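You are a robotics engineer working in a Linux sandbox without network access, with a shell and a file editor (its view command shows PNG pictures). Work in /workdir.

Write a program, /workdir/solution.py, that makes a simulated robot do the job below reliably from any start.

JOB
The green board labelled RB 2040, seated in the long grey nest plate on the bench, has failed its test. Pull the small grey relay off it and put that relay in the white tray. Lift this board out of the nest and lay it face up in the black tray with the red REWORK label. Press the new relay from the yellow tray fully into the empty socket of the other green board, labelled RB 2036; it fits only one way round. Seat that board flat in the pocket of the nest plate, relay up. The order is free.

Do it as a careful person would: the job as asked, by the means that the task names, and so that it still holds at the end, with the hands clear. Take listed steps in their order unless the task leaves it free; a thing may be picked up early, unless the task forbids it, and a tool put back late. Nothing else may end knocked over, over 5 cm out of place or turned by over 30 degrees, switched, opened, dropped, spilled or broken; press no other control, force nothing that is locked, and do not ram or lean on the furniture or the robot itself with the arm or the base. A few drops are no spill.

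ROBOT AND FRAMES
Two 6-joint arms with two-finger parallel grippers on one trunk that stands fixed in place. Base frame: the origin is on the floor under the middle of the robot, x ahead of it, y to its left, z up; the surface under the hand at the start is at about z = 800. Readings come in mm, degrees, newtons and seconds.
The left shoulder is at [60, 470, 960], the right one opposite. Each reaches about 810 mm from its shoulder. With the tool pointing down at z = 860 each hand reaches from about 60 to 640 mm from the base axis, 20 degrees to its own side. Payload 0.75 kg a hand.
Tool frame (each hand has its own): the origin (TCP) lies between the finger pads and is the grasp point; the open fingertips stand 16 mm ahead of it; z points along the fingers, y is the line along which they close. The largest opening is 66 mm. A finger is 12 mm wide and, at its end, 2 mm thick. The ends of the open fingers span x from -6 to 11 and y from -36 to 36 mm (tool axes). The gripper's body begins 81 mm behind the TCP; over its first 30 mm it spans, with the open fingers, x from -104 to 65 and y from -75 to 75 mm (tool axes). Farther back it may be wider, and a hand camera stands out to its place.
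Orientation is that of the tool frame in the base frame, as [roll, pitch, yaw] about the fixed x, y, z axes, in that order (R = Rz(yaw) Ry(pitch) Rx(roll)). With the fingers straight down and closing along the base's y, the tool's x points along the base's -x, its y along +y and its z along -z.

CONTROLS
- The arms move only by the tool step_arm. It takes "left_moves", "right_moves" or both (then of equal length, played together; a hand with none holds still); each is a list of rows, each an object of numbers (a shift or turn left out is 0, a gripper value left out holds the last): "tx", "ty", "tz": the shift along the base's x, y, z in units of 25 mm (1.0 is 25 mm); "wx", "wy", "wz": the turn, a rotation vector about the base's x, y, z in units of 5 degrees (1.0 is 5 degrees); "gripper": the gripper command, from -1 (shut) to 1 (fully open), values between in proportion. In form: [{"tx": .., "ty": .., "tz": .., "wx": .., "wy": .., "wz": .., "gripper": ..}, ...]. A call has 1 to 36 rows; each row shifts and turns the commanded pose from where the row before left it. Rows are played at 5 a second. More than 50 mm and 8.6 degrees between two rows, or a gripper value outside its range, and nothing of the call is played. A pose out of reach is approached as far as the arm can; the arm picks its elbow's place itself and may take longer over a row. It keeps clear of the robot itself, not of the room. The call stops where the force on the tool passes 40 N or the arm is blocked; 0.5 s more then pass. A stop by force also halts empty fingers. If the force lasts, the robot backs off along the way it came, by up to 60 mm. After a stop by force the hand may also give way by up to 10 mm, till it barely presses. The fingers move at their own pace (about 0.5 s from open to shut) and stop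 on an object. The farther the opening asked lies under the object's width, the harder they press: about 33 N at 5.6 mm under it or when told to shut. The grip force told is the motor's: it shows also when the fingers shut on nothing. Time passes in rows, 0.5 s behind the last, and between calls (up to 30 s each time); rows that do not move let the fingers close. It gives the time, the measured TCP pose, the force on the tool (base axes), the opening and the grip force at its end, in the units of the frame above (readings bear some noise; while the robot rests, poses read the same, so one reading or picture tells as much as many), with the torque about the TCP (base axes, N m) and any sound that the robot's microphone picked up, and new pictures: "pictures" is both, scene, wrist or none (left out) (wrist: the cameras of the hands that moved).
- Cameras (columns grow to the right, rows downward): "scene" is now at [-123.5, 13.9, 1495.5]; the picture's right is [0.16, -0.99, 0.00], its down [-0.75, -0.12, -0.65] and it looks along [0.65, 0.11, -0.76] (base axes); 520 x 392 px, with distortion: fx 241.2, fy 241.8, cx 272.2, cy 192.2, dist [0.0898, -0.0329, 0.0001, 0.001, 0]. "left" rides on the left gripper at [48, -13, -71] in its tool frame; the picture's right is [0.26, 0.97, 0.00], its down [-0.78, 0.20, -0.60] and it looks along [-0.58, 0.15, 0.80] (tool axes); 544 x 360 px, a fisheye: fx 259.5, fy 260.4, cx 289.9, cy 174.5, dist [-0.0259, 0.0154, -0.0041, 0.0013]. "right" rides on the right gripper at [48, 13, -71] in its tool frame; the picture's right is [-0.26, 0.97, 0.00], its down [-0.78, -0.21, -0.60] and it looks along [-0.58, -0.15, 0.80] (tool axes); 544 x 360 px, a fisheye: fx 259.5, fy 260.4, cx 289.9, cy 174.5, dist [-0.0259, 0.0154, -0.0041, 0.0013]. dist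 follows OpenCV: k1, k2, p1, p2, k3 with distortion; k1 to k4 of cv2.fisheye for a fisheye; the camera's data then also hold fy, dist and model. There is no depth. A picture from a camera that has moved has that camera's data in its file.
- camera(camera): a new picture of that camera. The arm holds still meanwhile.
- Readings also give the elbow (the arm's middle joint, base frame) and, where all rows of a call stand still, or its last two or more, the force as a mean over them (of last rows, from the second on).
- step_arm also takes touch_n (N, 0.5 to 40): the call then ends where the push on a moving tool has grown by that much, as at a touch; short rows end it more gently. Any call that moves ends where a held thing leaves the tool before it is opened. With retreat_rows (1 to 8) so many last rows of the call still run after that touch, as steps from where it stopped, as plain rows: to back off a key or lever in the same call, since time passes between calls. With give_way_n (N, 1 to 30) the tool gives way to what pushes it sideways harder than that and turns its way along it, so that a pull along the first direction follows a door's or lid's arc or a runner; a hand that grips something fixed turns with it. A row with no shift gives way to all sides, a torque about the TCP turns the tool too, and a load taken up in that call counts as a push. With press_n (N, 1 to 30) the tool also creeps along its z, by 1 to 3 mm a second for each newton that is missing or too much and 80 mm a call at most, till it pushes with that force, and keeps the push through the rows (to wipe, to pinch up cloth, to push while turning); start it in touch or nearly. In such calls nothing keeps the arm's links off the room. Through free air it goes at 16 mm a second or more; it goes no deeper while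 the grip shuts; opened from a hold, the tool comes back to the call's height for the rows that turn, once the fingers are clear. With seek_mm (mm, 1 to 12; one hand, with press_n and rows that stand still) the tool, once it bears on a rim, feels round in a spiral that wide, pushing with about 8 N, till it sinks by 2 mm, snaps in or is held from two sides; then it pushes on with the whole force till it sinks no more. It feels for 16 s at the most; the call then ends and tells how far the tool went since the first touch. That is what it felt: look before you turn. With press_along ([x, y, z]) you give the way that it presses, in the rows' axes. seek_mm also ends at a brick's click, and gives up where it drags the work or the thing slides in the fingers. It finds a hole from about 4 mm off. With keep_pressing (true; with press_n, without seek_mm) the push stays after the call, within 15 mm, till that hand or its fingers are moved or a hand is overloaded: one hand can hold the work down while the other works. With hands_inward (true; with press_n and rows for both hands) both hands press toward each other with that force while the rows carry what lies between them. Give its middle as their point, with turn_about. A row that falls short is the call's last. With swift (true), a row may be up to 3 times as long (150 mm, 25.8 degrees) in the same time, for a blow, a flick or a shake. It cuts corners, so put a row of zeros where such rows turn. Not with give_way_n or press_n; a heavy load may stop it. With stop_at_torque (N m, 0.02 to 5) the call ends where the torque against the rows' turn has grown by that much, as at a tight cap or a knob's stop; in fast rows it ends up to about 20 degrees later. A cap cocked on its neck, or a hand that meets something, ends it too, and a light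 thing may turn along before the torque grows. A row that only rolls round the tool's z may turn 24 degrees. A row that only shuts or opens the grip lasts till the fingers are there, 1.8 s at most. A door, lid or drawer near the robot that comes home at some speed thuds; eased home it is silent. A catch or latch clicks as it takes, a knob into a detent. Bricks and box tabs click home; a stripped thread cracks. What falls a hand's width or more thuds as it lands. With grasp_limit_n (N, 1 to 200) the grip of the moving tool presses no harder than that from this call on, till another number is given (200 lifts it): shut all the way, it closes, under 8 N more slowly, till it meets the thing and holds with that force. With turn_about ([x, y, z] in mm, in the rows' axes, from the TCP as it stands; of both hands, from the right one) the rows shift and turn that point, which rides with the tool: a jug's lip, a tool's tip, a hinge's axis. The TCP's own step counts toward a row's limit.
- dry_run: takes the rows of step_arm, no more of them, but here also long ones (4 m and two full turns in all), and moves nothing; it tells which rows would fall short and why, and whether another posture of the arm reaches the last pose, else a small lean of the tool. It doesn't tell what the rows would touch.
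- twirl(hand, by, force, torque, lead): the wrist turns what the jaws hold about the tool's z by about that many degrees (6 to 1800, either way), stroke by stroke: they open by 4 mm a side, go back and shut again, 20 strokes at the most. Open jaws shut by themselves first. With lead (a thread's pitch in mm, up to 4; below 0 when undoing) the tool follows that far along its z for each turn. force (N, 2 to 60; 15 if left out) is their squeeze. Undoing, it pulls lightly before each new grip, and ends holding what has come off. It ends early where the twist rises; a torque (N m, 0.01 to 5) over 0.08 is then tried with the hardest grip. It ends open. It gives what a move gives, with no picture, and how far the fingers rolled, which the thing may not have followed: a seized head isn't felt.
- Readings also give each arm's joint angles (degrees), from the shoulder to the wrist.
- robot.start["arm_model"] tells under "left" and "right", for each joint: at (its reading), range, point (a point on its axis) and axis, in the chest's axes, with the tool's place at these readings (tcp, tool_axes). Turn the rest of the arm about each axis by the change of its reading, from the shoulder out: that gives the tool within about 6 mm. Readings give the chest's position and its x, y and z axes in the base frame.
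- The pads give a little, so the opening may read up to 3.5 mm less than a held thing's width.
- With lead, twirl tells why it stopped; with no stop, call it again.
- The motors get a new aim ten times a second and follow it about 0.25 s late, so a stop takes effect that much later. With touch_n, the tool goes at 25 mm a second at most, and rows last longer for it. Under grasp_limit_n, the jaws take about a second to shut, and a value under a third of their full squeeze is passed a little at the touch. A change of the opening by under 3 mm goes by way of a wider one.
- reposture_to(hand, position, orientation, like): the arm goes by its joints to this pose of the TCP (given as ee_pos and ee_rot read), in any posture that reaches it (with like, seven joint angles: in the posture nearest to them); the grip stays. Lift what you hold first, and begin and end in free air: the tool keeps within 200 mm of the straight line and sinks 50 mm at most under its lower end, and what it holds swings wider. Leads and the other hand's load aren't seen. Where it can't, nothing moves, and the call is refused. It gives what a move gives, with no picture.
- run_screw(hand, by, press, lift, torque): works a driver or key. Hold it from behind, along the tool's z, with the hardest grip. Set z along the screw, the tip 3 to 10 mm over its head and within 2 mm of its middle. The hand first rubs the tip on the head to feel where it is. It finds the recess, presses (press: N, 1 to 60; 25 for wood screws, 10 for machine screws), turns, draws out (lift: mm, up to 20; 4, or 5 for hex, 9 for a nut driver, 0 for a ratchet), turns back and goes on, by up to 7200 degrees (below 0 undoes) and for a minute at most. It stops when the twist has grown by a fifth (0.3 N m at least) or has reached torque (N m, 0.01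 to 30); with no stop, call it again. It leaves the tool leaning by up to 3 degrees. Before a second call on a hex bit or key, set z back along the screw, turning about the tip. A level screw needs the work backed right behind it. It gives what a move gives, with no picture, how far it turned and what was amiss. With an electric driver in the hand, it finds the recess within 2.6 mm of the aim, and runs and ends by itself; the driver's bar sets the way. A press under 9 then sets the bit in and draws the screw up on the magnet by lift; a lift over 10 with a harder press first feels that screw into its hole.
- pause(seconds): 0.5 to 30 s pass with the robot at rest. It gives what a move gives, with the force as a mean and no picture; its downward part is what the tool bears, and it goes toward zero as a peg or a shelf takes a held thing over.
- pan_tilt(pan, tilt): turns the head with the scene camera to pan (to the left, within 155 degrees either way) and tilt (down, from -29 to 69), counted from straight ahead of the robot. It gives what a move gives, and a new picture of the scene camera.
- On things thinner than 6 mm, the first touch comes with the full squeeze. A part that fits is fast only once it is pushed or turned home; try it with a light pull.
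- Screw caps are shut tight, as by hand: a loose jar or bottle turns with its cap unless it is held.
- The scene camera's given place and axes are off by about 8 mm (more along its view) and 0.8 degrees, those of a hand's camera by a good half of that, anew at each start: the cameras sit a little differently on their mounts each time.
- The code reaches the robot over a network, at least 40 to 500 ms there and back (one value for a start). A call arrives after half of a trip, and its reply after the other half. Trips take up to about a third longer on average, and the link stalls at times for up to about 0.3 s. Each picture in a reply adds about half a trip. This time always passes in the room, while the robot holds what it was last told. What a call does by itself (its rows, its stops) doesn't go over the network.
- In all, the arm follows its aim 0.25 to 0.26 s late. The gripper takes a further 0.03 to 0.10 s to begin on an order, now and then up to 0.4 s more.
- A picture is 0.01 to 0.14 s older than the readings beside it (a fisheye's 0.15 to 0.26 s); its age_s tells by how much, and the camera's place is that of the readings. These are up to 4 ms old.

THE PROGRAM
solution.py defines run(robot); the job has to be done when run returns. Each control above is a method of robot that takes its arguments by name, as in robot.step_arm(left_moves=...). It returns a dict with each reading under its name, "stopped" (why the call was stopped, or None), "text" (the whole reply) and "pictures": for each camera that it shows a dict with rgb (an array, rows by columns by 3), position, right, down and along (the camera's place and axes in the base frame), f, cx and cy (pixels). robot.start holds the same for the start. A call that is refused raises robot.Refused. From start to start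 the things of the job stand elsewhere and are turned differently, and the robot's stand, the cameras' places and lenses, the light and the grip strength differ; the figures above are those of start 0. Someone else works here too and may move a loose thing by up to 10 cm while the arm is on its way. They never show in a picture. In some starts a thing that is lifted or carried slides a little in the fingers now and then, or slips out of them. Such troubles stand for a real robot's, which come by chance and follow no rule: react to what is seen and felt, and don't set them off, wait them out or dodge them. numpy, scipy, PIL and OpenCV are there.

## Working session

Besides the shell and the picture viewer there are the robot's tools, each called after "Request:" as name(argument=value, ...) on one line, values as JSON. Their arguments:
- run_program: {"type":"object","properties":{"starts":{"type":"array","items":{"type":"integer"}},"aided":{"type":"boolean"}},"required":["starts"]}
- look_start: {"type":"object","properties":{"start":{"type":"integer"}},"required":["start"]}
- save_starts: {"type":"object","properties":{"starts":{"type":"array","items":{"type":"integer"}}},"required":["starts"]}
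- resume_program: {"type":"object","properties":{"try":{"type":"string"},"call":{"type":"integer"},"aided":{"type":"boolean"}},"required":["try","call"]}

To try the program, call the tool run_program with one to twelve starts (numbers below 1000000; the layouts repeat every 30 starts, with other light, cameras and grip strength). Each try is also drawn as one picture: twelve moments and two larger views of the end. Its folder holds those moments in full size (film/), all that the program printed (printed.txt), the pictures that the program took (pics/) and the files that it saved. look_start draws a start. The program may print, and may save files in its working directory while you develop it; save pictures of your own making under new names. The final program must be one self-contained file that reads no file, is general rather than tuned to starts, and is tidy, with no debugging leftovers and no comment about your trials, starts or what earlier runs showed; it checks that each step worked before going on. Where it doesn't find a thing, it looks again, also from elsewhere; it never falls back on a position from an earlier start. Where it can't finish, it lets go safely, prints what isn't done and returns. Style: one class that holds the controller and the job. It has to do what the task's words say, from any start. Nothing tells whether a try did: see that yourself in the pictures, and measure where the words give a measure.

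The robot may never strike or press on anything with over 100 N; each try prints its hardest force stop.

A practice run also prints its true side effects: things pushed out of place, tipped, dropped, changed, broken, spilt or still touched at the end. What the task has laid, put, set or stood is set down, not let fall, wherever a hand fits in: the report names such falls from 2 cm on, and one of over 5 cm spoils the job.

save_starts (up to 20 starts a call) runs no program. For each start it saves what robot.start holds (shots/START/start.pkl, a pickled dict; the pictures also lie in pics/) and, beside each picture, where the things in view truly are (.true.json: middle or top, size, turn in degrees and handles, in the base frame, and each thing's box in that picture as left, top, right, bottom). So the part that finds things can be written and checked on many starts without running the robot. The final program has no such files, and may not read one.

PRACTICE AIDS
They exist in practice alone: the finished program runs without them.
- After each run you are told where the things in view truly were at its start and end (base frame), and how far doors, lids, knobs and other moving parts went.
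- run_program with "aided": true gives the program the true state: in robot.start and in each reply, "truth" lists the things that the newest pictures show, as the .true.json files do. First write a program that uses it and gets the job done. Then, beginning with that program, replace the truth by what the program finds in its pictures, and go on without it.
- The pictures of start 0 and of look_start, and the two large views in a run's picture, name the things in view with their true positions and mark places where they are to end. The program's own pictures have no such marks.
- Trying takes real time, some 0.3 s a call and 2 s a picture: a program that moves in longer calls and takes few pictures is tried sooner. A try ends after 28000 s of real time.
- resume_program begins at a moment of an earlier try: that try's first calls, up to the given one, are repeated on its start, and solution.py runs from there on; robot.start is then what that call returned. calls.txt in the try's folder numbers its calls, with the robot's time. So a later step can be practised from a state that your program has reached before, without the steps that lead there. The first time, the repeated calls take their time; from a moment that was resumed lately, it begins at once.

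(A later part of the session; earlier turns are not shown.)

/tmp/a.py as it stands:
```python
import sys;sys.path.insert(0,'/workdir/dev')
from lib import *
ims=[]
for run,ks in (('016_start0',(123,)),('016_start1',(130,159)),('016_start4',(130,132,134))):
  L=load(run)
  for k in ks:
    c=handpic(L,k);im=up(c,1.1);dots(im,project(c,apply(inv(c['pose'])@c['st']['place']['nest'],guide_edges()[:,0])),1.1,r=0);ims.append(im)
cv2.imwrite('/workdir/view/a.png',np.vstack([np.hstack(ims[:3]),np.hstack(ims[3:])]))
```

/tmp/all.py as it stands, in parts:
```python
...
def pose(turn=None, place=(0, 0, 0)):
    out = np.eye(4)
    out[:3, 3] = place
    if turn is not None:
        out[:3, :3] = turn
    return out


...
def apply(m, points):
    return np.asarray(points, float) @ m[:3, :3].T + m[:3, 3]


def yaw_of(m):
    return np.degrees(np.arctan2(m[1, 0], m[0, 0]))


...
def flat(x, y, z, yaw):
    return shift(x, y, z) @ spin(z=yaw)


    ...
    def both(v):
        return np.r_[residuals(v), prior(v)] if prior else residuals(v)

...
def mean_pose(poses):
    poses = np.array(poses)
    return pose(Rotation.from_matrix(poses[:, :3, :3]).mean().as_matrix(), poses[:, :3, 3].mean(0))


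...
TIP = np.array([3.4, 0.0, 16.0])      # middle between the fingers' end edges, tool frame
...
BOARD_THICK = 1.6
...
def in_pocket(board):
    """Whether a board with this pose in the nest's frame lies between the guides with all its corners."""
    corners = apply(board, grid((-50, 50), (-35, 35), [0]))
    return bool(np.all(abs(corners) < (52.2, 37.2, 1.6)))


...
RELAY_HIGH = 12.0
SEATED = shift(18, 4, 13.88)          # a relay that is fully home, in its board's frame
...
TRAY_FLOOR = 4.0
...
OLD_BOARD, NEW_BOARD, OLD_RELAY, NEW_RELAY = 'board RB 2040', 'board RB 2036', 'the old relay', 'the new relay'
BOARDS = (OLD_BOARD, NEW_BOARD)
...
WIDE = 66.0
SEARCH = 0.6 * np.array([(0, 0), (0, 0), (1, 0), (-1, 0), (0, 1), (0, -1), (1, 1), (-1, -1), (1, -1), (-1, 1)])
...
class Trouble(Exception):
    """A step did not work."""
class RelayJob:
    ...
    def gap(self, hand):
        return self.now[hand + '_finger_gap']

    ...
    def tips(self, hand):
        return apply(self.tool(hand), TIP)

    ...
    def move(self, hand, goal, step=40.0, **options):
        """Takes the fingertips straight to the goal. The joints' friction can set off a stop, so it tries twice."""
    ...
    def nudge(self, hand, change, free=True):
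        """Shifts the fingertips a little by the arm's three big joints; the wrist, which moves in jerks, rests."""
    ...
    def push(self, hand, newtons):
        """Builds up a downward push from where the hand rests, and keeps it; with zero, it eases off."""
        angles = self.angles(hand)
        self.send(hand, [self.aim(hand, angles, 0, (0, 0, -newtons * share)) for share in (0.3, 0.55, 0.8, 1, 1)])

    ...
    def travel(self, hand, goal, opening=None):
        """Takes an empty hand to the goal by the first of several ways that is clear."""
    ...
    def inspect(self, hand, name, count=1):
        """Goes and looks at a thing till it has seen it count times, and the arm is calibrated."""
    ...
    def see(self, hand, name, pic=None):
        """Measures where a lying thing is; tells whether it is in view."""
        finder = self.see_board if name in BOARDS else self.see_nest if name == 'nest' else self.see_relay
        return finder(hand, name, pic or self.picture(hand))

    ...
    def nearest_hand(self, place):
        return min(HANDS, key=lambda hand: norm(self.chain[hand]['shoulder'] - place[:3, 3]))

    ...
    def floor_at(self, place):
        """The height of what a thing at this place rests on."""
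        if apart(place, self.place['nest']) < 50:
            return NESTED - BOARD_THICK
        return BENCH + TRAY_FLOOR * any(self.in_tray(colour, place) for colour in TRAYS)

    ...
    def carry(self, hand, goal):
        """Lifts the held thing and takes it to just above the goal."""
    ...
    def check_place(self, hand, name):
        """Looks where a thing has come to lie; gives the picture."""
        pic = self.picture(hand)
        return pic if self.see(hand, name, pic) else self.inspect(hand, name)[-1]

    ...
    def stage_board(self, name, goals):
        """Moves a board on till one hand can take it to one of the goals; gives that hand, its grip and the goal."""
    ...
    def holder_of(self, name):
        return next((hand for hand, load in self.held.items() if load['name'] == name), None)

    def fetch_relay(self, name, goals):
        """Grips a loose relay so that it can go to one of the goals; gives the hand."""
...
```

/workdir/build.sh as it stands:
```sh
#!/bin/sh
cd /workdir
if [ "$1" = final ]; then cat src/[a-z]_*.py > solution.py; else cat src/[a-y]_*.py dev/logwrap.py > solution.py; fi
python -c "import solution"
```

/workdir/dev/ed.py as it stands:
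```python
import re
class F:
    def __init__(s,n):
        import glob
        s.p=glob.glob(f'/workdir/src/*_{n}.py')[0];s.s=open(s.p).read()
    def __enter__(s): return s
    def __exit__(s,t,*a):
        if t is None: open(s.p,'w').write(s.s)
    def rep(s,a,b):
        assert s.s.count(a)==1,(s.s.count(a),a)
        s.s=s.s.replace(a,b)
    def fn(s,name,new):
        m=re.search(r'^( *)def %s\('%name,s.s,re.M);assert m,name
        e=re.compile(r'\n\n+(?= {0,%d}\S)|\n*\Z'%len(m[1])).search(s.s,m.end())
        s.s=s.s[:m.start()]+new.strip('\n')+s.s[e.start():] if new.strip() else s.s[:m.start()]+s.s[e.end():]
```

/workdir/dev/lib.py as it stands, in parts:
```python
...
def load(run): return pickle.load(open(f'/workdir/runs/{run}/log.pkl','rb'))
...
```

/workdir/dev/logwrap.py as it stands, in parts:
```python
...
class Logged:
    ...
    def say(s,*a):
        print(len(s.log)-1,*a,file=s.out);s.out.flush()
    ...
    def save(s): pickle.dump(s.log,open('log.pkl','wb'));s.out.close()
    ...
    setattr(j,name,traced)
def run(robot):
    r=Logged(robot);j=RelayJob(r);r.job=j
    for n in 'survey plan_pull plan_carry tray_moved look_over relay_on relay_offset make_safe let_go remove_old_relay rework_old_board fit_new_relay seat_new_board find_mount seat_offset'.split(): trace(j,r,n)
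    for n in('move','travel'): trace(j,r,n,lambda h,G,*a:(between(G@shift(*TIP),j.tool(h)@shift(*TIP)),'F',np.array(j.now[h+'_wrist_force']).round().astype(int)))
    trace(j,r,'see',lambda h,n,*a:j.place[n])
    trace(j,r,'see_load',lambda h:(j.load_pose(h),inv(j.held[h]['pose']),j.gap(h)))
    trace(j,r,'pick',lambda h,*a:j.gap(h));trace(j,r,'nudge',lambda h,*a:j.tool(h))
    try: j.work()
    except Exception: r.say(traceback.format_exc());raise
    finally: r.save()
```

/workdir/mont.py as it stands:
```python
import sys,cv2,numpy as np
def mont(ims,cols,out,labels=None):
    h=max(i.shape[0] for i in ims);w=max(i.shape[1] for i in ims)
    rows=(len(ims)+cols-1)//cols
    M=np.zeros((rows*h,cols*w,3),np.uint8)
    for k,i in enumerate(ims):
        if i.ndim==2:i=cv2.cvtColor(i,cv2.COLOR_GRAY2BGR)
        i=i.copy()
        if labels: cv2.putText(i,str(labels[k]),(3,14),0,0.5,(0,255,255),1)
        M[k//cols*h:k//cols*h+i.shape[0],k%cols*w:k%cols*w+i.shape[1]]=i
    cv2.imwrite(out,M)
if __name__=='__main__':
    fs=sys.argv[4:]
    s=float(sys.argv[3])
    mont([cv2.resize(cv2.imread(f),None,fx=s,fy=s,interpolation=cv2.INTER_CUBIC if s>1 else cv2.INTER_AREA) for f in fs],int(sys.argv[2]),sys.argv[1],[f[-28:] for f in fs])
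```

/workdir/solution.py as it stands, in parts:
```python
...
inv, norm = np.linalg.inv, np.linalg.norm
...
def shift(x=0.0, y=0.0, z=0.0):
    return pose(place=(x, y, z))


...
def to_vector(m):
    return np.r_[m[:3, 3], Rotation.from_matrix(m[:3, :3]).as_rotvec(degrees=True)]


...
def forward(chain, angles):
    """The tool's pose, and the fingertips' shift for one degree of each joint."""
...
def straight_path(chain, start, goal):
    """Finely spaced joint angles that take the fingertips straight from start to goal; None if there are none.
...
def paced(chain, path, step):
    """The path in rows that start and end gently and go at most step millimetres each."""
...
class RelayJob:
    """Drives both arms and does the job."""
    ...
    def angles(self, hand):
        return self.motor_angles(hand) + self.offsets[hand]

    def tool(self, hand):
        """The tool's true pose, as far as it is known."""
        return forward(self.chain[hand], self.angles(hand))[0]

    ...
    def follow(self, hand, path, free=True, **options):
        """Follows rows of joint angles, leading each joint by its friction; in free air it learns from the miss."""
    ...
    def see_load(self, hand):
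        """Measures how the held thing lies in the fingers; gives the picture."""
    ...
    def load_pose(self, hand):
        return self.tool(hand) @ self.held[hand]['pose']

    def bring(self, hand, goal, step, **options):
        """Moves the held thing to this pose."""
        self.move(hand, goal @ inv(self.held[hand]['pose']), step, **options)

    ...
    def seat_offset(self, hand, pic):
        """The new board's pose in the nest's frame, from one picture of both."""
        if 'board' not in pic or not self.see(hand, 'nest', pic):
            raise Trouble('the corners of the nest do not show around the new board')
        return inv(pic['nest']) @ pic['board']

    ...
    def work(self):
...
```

View /workdir/view/a.png

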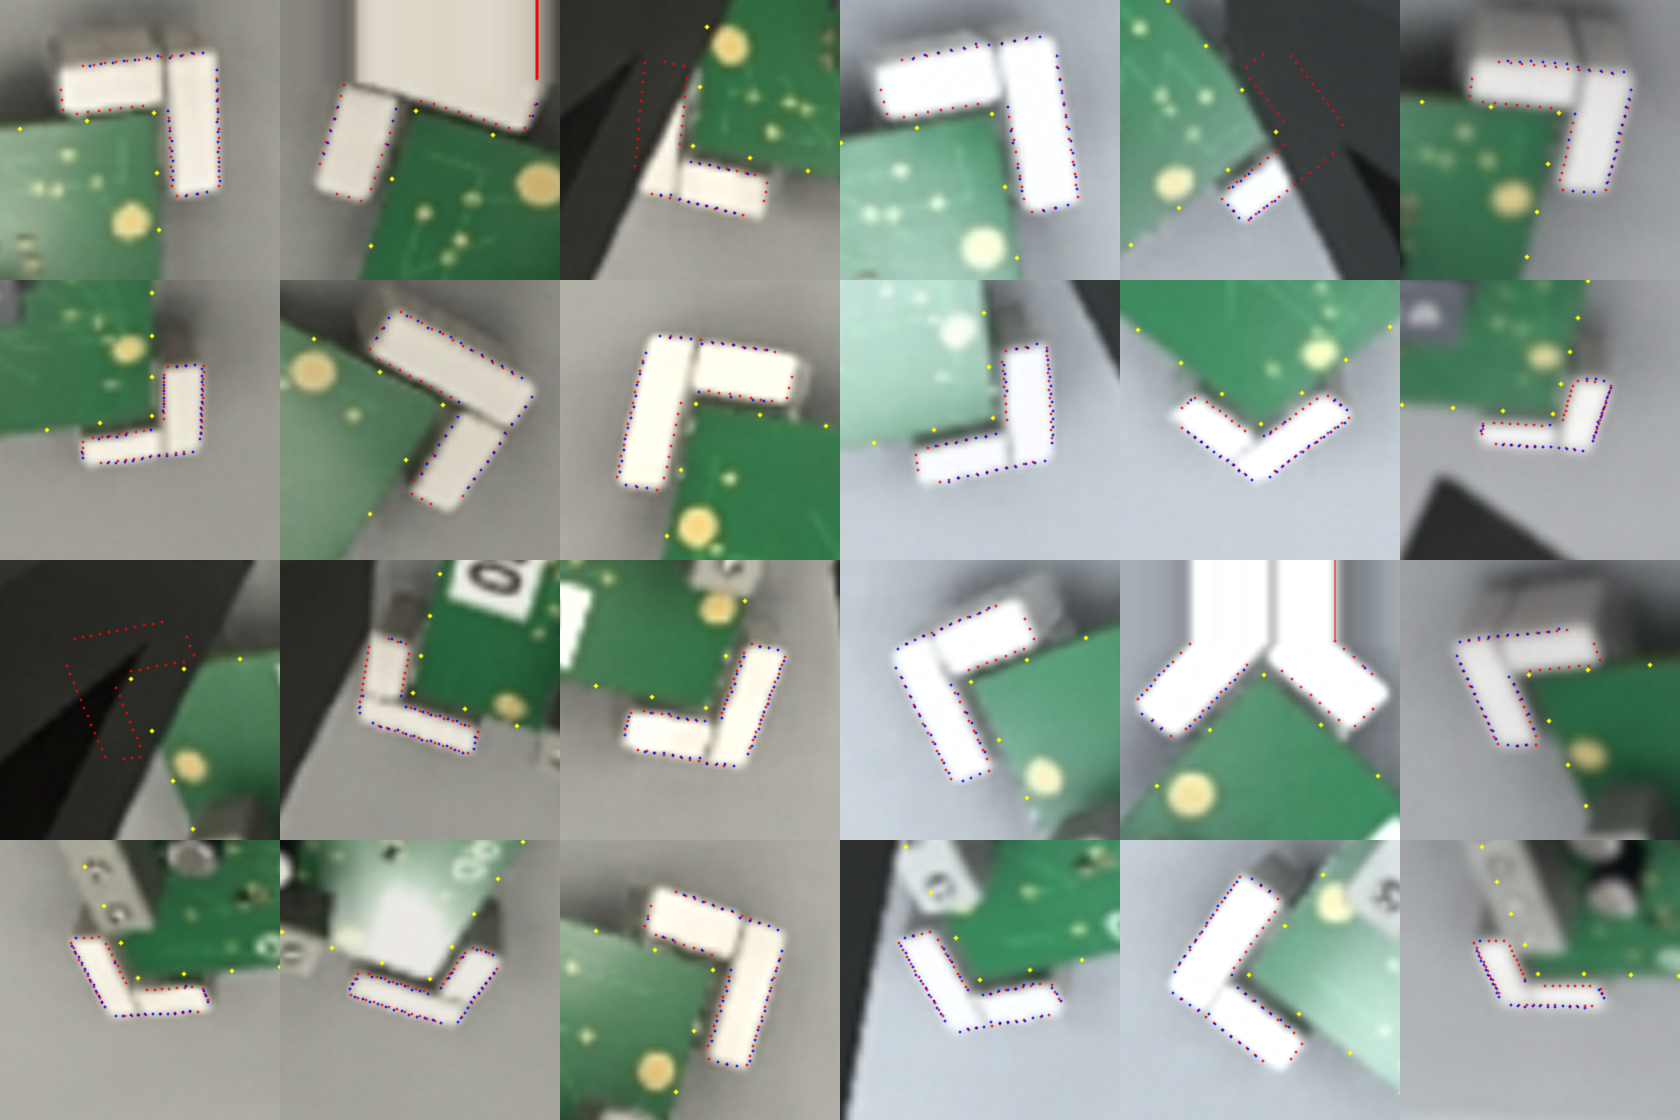

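```bash
cd /workdir/runs; sed -i 's/(130,132,134)/(129,131,133)/' /tmp/a.py; python /tmp/a.py;  sh(){ awk -v a=$2 -v b=$3 '$1>=a && $1<=b' $1/dbg.txt | grep -E "seat_off|nudge|move|let_go" | sed 's/ left//;s/H([^)]*)//g' | cut -c1-100; }; sh 016_start0 145 217 | head -50; echo;  sh 016_start3 140 153
```

```text
145 move  4 ->  [ 0.3  0.7 -0.2  0.   0.  -0.1] F [-4  4  0]
147 move  8 ->  [ 0.9 -0.6  0.7 -0.  -0.2  0.4] F [ 7 -4 -2]
148 move  25 ->  [-1.5  0.9 -1.4  0.2  0.4 -0.2] F [ 3 -2  0]
150 move  6 ->  [ 0.5  0.4 -1.2  0.2  0.2  0.1] F [ 3 -1  1]
152 move  3 ->  [-0.2 -1.3 -1.  -0.  -0.1  0.2] F [-2  2 -2]
153 seat_offset  -> (-1.0,0.1,5.1 y0.3 t0.1) 
154 nudge [0.1 1.  0.9] ->  
155 seat_offset  -> (-0.0,0.8,5.1 y0.2 t0.1) 
156 nudge [0.8 0.  0.9] ->  
157 seat_offset  -> (-0.9,-0.7,7.7 y0.3 t0.4) 
158 nudge [-0.7  0.9 -1.7] ->  
159 seat_offset  -> (0.2,1.0,5.1 y0.3 t0.2) 
160 nudge [ 1.  -0.2  0.9] ->  
161 nudge 0 0 -7.06 ->  
162 seat_offset  -> (-1.7,-2.5,3.3 y0.2 t0.5) 
163 move  3 ->  [-0.4  0.4  1.1 -0.1 -0.1  0.2] F [-2  2 -4]
164 seat_offset  -> (1.9,2.0,6.9 y0.3 t0.0) 
165 nudge [ 0.6 -0.9 -0.9] ->  
166 seat_offset  -> (0.7,0.9,6.7 y0.3 t0.2) 
167 nudge [-0.5  0.3 -0.7] ->  
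168 seat_offset  -> (1.1,0.8,6.5 y0.2 t0.1) 
169 nudge [-0.6 -0.  -0.5] ->  
170 seat_offset  -> (1.7,1.5,4.5 y0.2 t0.1) 
171 nudge [ 0.  -0.7  1.5] ->  
172 nudge 0 0 -6.54 ->  
173 seat_offset  -> (2.2,1.9,3.3 y0.2 t0.2) 
174 move  3 ->  [-1.9  2.  -1.2  0.2  0.3  0.3] F [ 4 -3 -1]
175 seat_offset  -> (2.0,1.6,4.8 y0.3 t0.4) 
176 nudge [ 1.3 -2.3  1.2] ->  
177 seat_offset  -> (1.2,1.2,5.1 y0.2 t0.2) 
178 nudge [ 0.9 -1.5  0.9] ->  
179 seat_offset  -> (0.9,0.1,7.4 y0.3 t0.2) 
180 nudge [-0.2 -1.2 -1.4] ->  
181 seat_offset  -> (0.0,-0.8,7.3 y0.3 t0.2) 
182 nudge [-1.1 -0.3 -1.3] ->  
183 nudge 0 0 -9.25 ->  
184 seat_offset  -> (0.3,-0.9,1.3 y0.3 t0.4) 
185 move  3 ->  [ 0.2 -0.5  2.3 -0.1 -0.3 -0.1] F [-9  8 -6]
186 seat_offset  -> (-0.6,0.7,8.5 y-0.1 t0.2) 
187 nudge 0 0 -10.51 ->  
188 seat_offset  -> (-2.0,-1.1,2.6 y-0.0 t1.0) 
189 move  3 ->  [-0.8  1.5  0.6 -0.   0.1 -0.1] F [ 3 -2 -2]
190 seat_offset  -> (2.3,2.2,6.4 y-0.0 t0.4) 
191 nudge [ 0.6 -1.6 -0.4] ->  
192 seat_offset  -> (2.0,1.3,6.4 y0.3 t0.4) 
193 nudge [-0.2 -1.3 -0.4] ->  
194 seat_offset  -> (1.2,0.1,4.4 y0.4 t0.4) 
195 nudge [-1.4 -0.4  1.6] ->  
196 seat_offset  -> (1.7,2.3,6.8 y0.1 t0.4) 
197 nudge [ 0.7 -1.  -0.8] ->  

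140 seat_offset  -> (2.2,2.1,4.3 y0.2 t0.7) 
141 nudge [ 1.5 -0.9  1.7] ->  
142 nudge 0 0 -6.33 ->  
143 seat_offset  -> (1.0,0.1,2.3 y0.3 t0.7) 
144 move  3 ->  [ 0.3 -0.1  3.4 -0.2 -0.1 -0.1] F [ 2 -2 -3]
145 seat_offset  -> (0.3,0.2,9.1 y-0.1 t0.2) 
146 nudge 0 0 -11.11 ->  
147 seat_offset  -> (0.3,-0.0,0.2 y0.1 t0.3) 
150 move  5 ->  [-0.7  0.4  3.2 -0.3 -0.   0.2] F [ 0  2 -4]
151 move  15 ->  [ 0.2 -0.2  4.  -0.2 -0.1  0.3] F [-5  6 -4]
151 let_go ->  
152 seat_offset  -> (0.2,0.5,-0.2 y-0.1 t1.7) 
```

View /workdir/view/a.png

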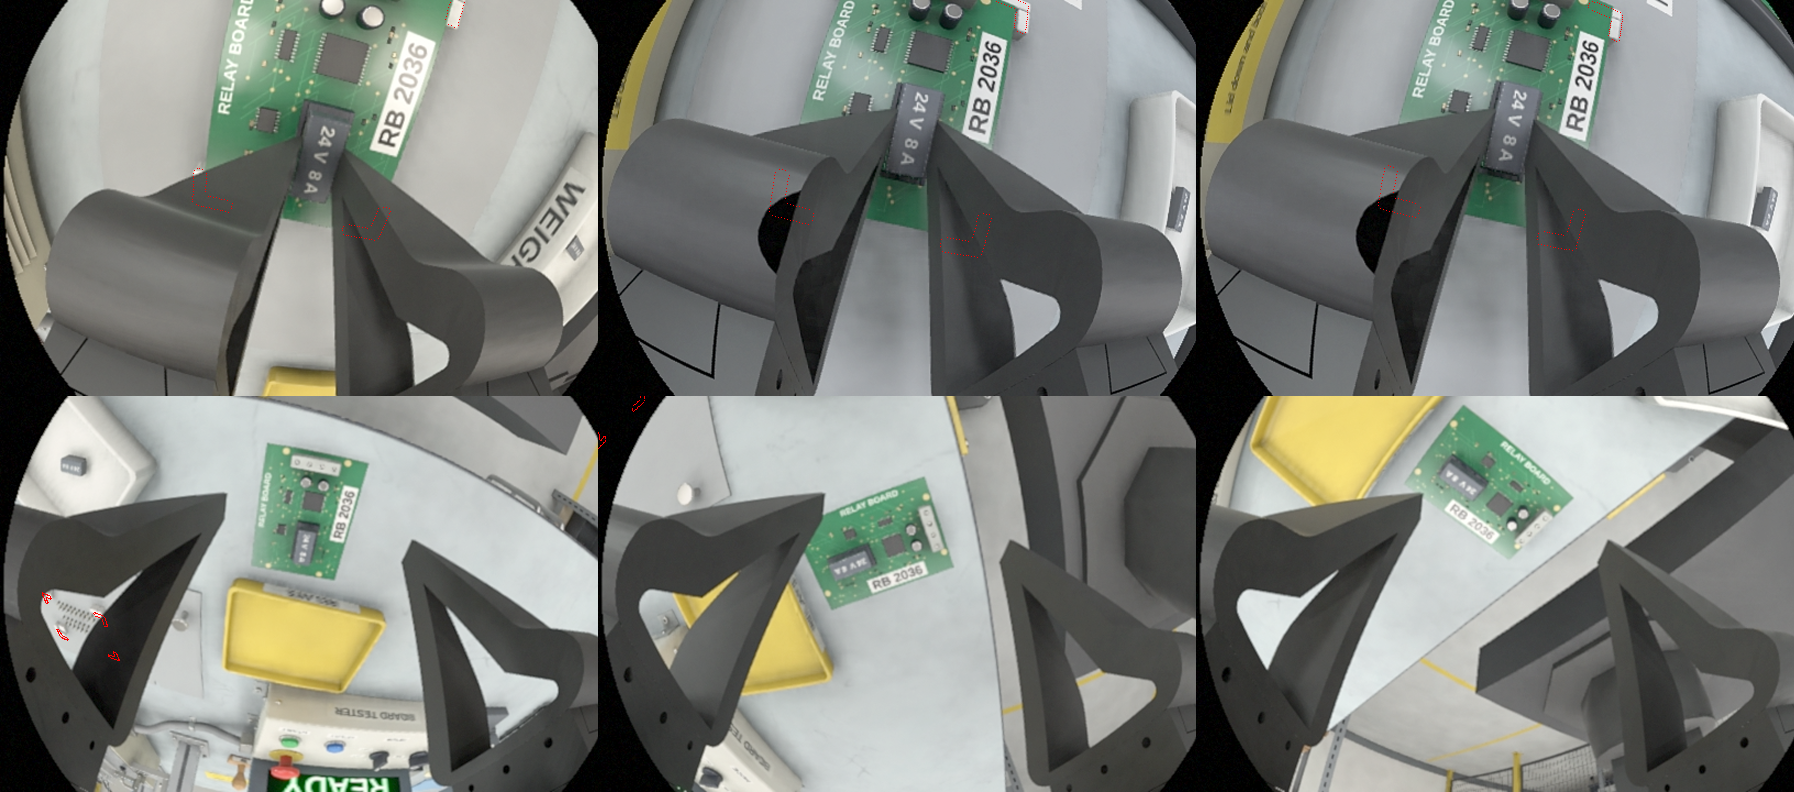

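```bash
cd /workdir/dev; cat > resume.py <<'E'
"""python resume.py RUN CALL bodyfile : solution.py that restores the job state before call CALL+1 and runs body(j,r)"""
import sys,pickle,base64,zlib,subprocess
run,k,body=sys.argv[1],int(sys.argv[2]),open(sys.argv[3]).read()
subprocess.run('/workdir/build.sh',check=True)
L=pickle.load(open(f'/workdir/runs/{run}/log.pkl','rb'))
blob=base64.b64encode(zlib.compress(pickle.dumps((L[k+1]['state'],{a:b for a,b in [p for p in L[:k+1] if 'left_ee_pos' in p][-1].items() if a not in('pictures','state','truth')},L[0]['arm_model'])))).decode()
open('/workdir/solution.py','a').write(f'''
def run(robot):
    import base64,zlib
    st,now,model=pickle.loads(zlib.decompress(base64.b64decode({blob!r})))
    r=Logged(robot);r.start=dict(now,arm_model=model);j=RelayJob(r);r.job=j;j.__dict__.update(pickle.loads(st));r.log[0].update(r.start)
    traces(j,r)
    try: body(j,r)
    except Exception: r.say(traceback.format_exc());raise
    finally: r.save()
'''+body)
E
python - <<'E'
s=open('logwrap.py').read()
s=s.replace("""def run(robot):
    r=Logged(robot);j=RelayJob(r);r.job=j
""","def traces(j,r):\n").replace("    try: j.work()","def run(robot):\n    r=Logged(robot);j=RelayJob(r);r.job=j;traces(j,r)\n    try: j.work()")
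open('logwrap.py','w').write(s)
E
cat > /tmp/b.py <<'E'
def body(j,r):
    h='left';N=j.place['nest'].copy();ch=j.chain[h]
    for mode in (0,1,2):
      for lead in ((3,3),(3,3),(3,3),(4,3),(4,4),(3,4),(3,3)):
        seat=N@shift(*lead,0)
        if mode==0:
            j.bring(h,seat@shift(z=12),4,free=False);j.bring(h,seat@shift(z=-2),2,free=False)
        else:
            t=forward(ch,j.angles(h))[1][:,0];t=t/norm(t)
            j.bring(h,shift(*t*6)@seat@shift(z=18),5,free=False)
            if mode==1: j.bring(h,seat@shift(z=9),2,free=False);j.bring(h,seat@shift(z=-2),2,free=False)
            else:
                T=[j.tool(h)]+[seat@shift(z=z)@inv(j.held[h]['pose']) for z in (8,-2)]
                path=np.concatenate([straight_path(ch,a,b) for a,b in zip(T,T[1:])]);j.follow(h,paced(ch,path,2),free=False)
        pic=j.see_load(h);o=to_vector(j.seat_offset(h,pic));k=to_vector(inv(N)@j.load_pose(h))
        print(mode,lead,o[:2]-lead,o[2:],k[:3]-o[:3])
E
python resume.py 016_start0 151 /tmp/b.py
```

```text
(no output)
```

Request:
resume_program(try="016_start0", call=151, aided=true)

```text
start 0: the program ran to its end; ended at 592 s after 70 calls; force stops 0; side effects: bare board/cap is still touched; picture: runs/017_start0/film.png
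truly, at the start (base frame, mm): relay board middle [500.0, 112.0, 816.0], turned 90.0 degrees; plug-in relay middle [496.0, 130.0, 820.0], turned 90.0 degrees; weighing tray middle [301.0, 156.0, 817.0], turned -101.0 degrees; rework tray top [297.0, -110.0, 804.0], turned -88.0 degrees; empty-socket board middle [289.0, 305.0, 806.0], turned 90.0 degrees; grey nest pocket top [500.0, 112.0, 809.0], turned 90.0 degrees; lid valve lever middle [552.0, -445.0, 896.0], turned to -25.0 degrees (shut -25.0, open 25.0); plug-in relay middle [445.0, 367.0, 810.0], turned 90.0 degrees; relay tray middle [430.0, 392.0, 809.0], turned 90.0 degrees; tool drawer middle [408.0, -410.0, 617.0], slid to 0.0 (shut 0.0, open 380.0); nest plate middle [500.0, 82.0, 812.0], turned 90.0 degrees
truly, at the end (base frame, mm): relay board middle [282.0, -67.0, 810.0], turned 96.0 degrees; plug-in relay middle [300.0, 152.0, 810.0], turned 161.0 degrees; weighing tray middle [301.0, 156.0, 817.0], turned -101.0 degrees; rework tray top [297.0, -110.0, 804.0], turned -88.0 degrees; empty-socket board middle [501.0, 116.0, 819.0], turned 90.0 degrees; grey nest pocket top [502.0, 112.0, 809.0], turned 90.0 degrees; plug-in relay middle [497.0, 134.0, 823.0], turned 89.0 degrees; nest plate middle [502.0, 82.0, 812.0], turned 90.0 degrees; relay tray middle [430.0, 392.0, 809.0], turned 90.0 degrees; rework tray middle [297.0, -110.0, 811.0], turned -88.0 degrees; lid valve lever middle [552.0, -445.0, 896.0], turned to -25.0 degrees (shut -25.0, open 25.0); acrylic lid middle [807.0, 76.0, 932.0], turned to -0.0 degrees (shut 0.0, open 80.0); outer clamp bar middle [824.0, 267.0, 917.0], turned to 0.0 degrees (shut 0.0, open 88.0); outer toggle clamp middle [835.0, 295.0, 952.0], turned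 to -0.0 degrees (shut 0.0, open 58.0); tool drawer middle [408.0, -410.0, 617.0], slid to 0.0 (shut 0.0, open 380.0)
truly, parts that move: lid valve lever turns from -25 (shut) to 25 (open) degrees: -25 at the start, -25 to -25 on the way, -25 at the end; tool drawer slides from 0 (shut) to 380 (open) mm: 0 at the start, 0 to 0 on the way, 0 at the end; start button slides from 0 (shut) to 4 (open) mm: -0 at the start, -0 to -0 on the way, -0 at the end; reset button slides from 0 (shut) to 4 (open) mm: -0 at the start, -0 to -0 on the way, -0 at the end; emergency stop button slides from 0 (shut) to 8 (open) mm: 0 at the start, 0 to 0 on the way, 0 at the end; mode dial turns from 0 (shut) to 120 (open) degrees: 0 at the start, 0 to 0 on the way, 0 at the end; acrylic lid turns from 0 (shut) to 80 (open) degrees: -0 at the start, -0 to -0 on the way, -0 at the end; outer clamp bar turns from 0 (shut) to 88 (open) degrees: 0 at the start, 0 to 0 on the way, 0 at the end
0 (3, 3) [-1.8 -0.3] [ 3.8 -0.2  0.5  0. ] [ 0. -0.  0.]
0 (3, 3) [-0.2 -0.4] [ 3.5 -0.4  0.4  0.1] [-0.3 -0.5  0.2]
0 (3, 3) [ 0.2 -0.4] [ 3.3 -0.2  0.2  0.2] [-0.2  0.   0.2]
0 (4, 3) [-0.5 -0.2] [ 3.4 -0.3  0.3  0.2] [-0.1 -0.1 -0.2]
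0 (4, 4) [-0.2 -0.4] [ 3.3 -0.2  0.2  0.1] [-0.1 -0.2 -0. ]
0 (3, 4) [ 0.3 -1. ] [ 3.6 -0.4  0.4  0.1] [-0.3 -0.  -0.1]
0 (3, 3) [-0.2 -0.4] [ 3.5 -0.3  0.4  0.1] [-0.2 -0.1 -0.1]
1 (3, 3) [-0.5 -0. ] [ 3.8 -0.5  0.5 -0. ] [ 0.1 -0.1 -0. ]
1 (3, 3) [-0.8 -0. ] [ 3.5 -0.1  0.3  0. ] [ 0.  -0.1 -0.1]
1 (3, 3) [-0.3 -0.7] [ 3.3 -0.1  0.2 -0.1] [-0.2 -0.3 -0.1]
1 (4, 3) [ 0.  -0.1] [ 3.5 -0.4  0.3 -0.1] [-0.2 -0.3  0.1]
1 (4, 4) [-0.4  0.1] [ 3.3 -0.2  0.1 -0.1] [-0.2 -0.6 -0.1]
1 (3, 4) [0.5 0.2] [ 3.6 -0.3  0.3 -0.1] [-0.2  0.   0. ]
1 (3, 3) [ 0.5 -0.5] [ 3.4 -0.3  0.2 -0.1] [-0.3 -0.1 -0. ]
2 (3, 3) [ 0.1 -1.2] [ 3.3 -0.2  0.2 -0.1] [-0.2 -0.2 -0.2]
2 (3, 3) [ 1.  -1.9] [ 3.  -0.2 -0.2  0. ] [ 0.1 -0.3  0.1]
2 (3, 3) [ 1.  -2.3] [ 3.2 -0.2  0.1  0. ] [-0.4 -0.2 -0.1]
2 (4, 3) [ 0.7 -1.6] [ 3.9 -0.3  0.7  0.2] [-0.3 -0.3  0.2]
2 (4, 4) [ 0.3 -2.2] [ 3.3 -0.2  0.1  0. ] [-0.2 -0.1 -0.1]
2 (3, 4) [ 1.6 -2.1] [ 3.3 -0.1  0.2  0.1] [-0.2 -0.3 -0.1]
2 (3, 3) [ 0.9 -2.2] [ 3.4 -0.1  0.4 -0.1] [-0.5 -0.5 -0.1]
```

```bash
cd /workdir/dev; python - <<'E'
from ed import F
with F('ctrl') as f:
    f.fn('nudge','')
    f.fn('check_grip','''
    def check_grip(self, hand):
        load = self.held.get(hand)
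        if load and self.gap(hand) < load['width'] - 6:
            self.place[load['name']] = self.resting(load['name'], self.tool(hand) @ self.held.pop(hand)['pose'])
            raise Trouble(f'{load["name"]} slipped out of the {hand} hand')
''')
with F('plan') as f:
    f.rep('''    def obstacles(self, *without):''','''    def resting(self, name, place):
        """The pose of a thing that lies flat at or under this place."""
        return flat(*place[:2, 3], self.floor_at(place) + (BOARD_THICK if name in BOARDS else RELAY_HIGH), yaw_of(place))

    def obstacles(self, *without):''')
with F('look') as f:
    f.rep("rest = flat(*board[:2, 3], self.floor_at(board) + BOARD_THICK, yaw_of(board))","rest = self.resting(name, board)")
with F('nest') as f:
    f.rep("return bool(np.all(abs(corners) < (52.2, 37.2, 1.6)))","return np.all(abs(corners[:, :2]) < (52.2, 37.2)) and corners[:, 2].mean() + corners[:, 2].max() < 2.4")
with F('job') as f:
    f.rep('''            goal = shift(z=rise) @ self.place[name] @ grip
            self.move(hand, goal, 4, free=rise == 0)
            if norm(apply(goal, TIP) - self.tips(hand)) > 1.2:
                self.nudge(hand, apply(goal, TIP) - self.tips(hand))
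''','''            self.reach_down(hand, shift(z=rise) @ self.place[name] @ grip)
''')
    f.rep('''    def pick(self, hand, name, grip):''','''    def reach_down(self, hand, goal):
        """Comes down to the goal. The same move misses alike each time, so a large miss is allowed for and tried again."""
        aim = goal
        for tolerance in (1.6, 1.6, np.inf):
            self.move(hand, aim, 3, free=False)
            miss = self.tips(hand) - apply(goal, TIP)
            if abs(miss).max() < tolerance:
                return
            aim = shift(*np.clip(-0.7 * miss, -3, 3)) @ aim
            self.move(hand, shift(z=13) @ aim, 4, free=False)

    def pick(self, hand, name, grip):''')
    f.rep('''    def let_go(self, hand):''','''    def fit_into(self, hand, name, seat, offset_of, is_home, clearance):
        """Lowers the held thing onto its seat on a thing again and again, allowing for the last miss, till it goes in."""
        lead = np.zeros(2)
        for trial in clearance * SEARCH:
            goal = self.place[name] @ shift(*lead + trial) @ seat
            self.bring(hand, shift(z=12) @ goal, 4, free=False)
            self.bring(hand, shift(z=-3) @ goal, 2, free=False)
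            offset = offset_of(hand, self.see_load(hand))
            if is_home(offset):
                return
            lead = np.clip(lead + 0.7 * (trial - offset[:2, 3]), -4, 4)
        raise Trouble(f'{self.held[hand]["name"]} does not go in')

    def let_go(self, hand):''')
    f.fn('relay_offset','''
    def relay_offset(self, hand, pic):
        """The held relay's pose relative to its seat on the new board, from one picture of both."""
        self.untouched.pop((hand, NEW_BOARD), None)
        if not self.see(hand, NEW_BOARD, pic):
            raise Trouble('the new board is no longer where it was')
        return inv(self.mount[hand] @ pic['board'] @ SEATED) @ self.held[hand]['pose']
''')
    f.fn('fit_new_relay','''
    def fit_new_relay(self):
        self.inspect(self.nearest_hand(self.place[NEW_BOARD]), NEW_BOARD)
        self.place.setdefault(NEW_RELAY, self.place['yellow'] @ shift(z=TRAY_FLOOR + RELAY_HIGH))
        hand = self.holder_of(NEW_RELAY) or self.fetch_relay(NEW_RELAY, (self.place[NEW_BOARD] @ SEATED)[None])
        self.carry(hand, self.place[NEW_BOARD] @ SEATED)
        self.relay_offset(hand, self.see_load(hand))
        self.bring(hand, shift(z=16) @ self.place[NEW_BOARD] @ SEATED, 6)
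        self.relay_offset(hand, self.see_load(hand))
        self.fit_into(hand, NEW_BOARD, SEATED, self.relay_offset, lambda offset: offset[2, 3] < 1.6, 0.6)
        self.push(hand, 10)
        self.push(hand, 0)
        self.move(hand, shift(z=8) @ self.tool(hand), 3, free=False)
        lifted = self.relay_offset(hand, self.see_load(hand))
        self.move(hand, shift(z=-10) @ self.tool(hand), 3, free=False)
        if lifted[2, 3] > 1.5:
            raise Trouble('the new relay does not hold in the socket')
        self.let_go(hand)
        del self.place[NEW_RELAY]
        self.plugged.add(NEW_BOARD)
        self.check_place(hand, NEW_BOARD)
''')
    f.fn('seat_offset','''
    def seat_offset(self, hand, pic):
        """The new board's pose relative to the pocket, which is measured anew if its corners show."""
        self.see(hand, 'nest', pic)
        return inv(self.place['nest']) @ (self.load_pose(hand) if hand in self.held else pic['pose'] @ pic['board'])
''')
    f.fn('seat_new_board','''
    def seat_new_board(self):
        hand, grip, _ = self.stage_board(NEW_BOARD, self.place['nest'][None])
        self.inspect(hand, 'nest')
        self.travel(hand, shift(z=35) @ self.place['nest'] @ grip, WIDE)
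        self.see(hand, 'nest')
        self.pick(hand, NEW_BOARD, grip)
        self.carry(hand, self.place['nest'])
        self.seat_offset(hand, self.see_load(hand))
        self.bring(hand, shift(z=18) @ self.place['nest'], 6)
        self.seat_offset(hand, self.see_load(hand))
        self.fit_into(hand, 'nest', pose(), self.seat_offset, in_pocket, 1.5)
        self.let_go(hand)
        pics = self.inspect(hand, NEW_BOARD, 2)
        if not in_pocket(mean_pose([self.seat_offset(hand, pic) for pic in pics])) or not any('nest' in pic for pic in pics):
            raise Trouble('the new board does not lie flat in the nest')
''')
with F('ctrl') as f:
    f.rep("SEARCH = 0.6 * np.array([(0, 0), (0, 0), (1, 0),","SEARCH = np.array(3 * [(0, 0)] + [(1, 0),")
E
cd ..; ./build.sh; python - <<'E'
import sys;sys.path.insert(0,'/workdir/dev')
from lib import *
print(load('016_start4')[125]['text'][:700])
E
```

```text
t: 323.7
left_ee_pos: [313.4, 452.5, 878.6]
left_ee_rot: [-177.4, 0.0, -172.6]
left_wrist_force: [0.9, -0.9, -0.1]
left_wrist_torque: [0.03, -0.17, 0.0]
left_finger_gap: 0.0
left_gripper_force: 25.4
left_joint angles: [2.0, -7.9, 0.0, 136.5, 3.2, 51.1, 7.3]
left_elbow: [77.8, 469.1, 1267.9]
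right_ee_pos: [255.3, -433.8, 1023.4]
right_ee_rot: [173.6, 0.2, -178.8]
right_wrist_force: [0.0, 0.1, -0.8]
right_wrist_torque: [-0.01, -0.02, 0.01]
right_finger_gap: 0.0
right_gripper_force: 25.2
right_joint angles: [4.0, -31.0, 0.0, 125.9, 6.5, 84.6, 2.2]
right_elbow: [-40.0, -477.7, 1247.8]
left joints allow a turn about the tool's z of: [180.0, -160.0]
chest position: [-0.0, -0.0, 960.1]
chest axes: 
```

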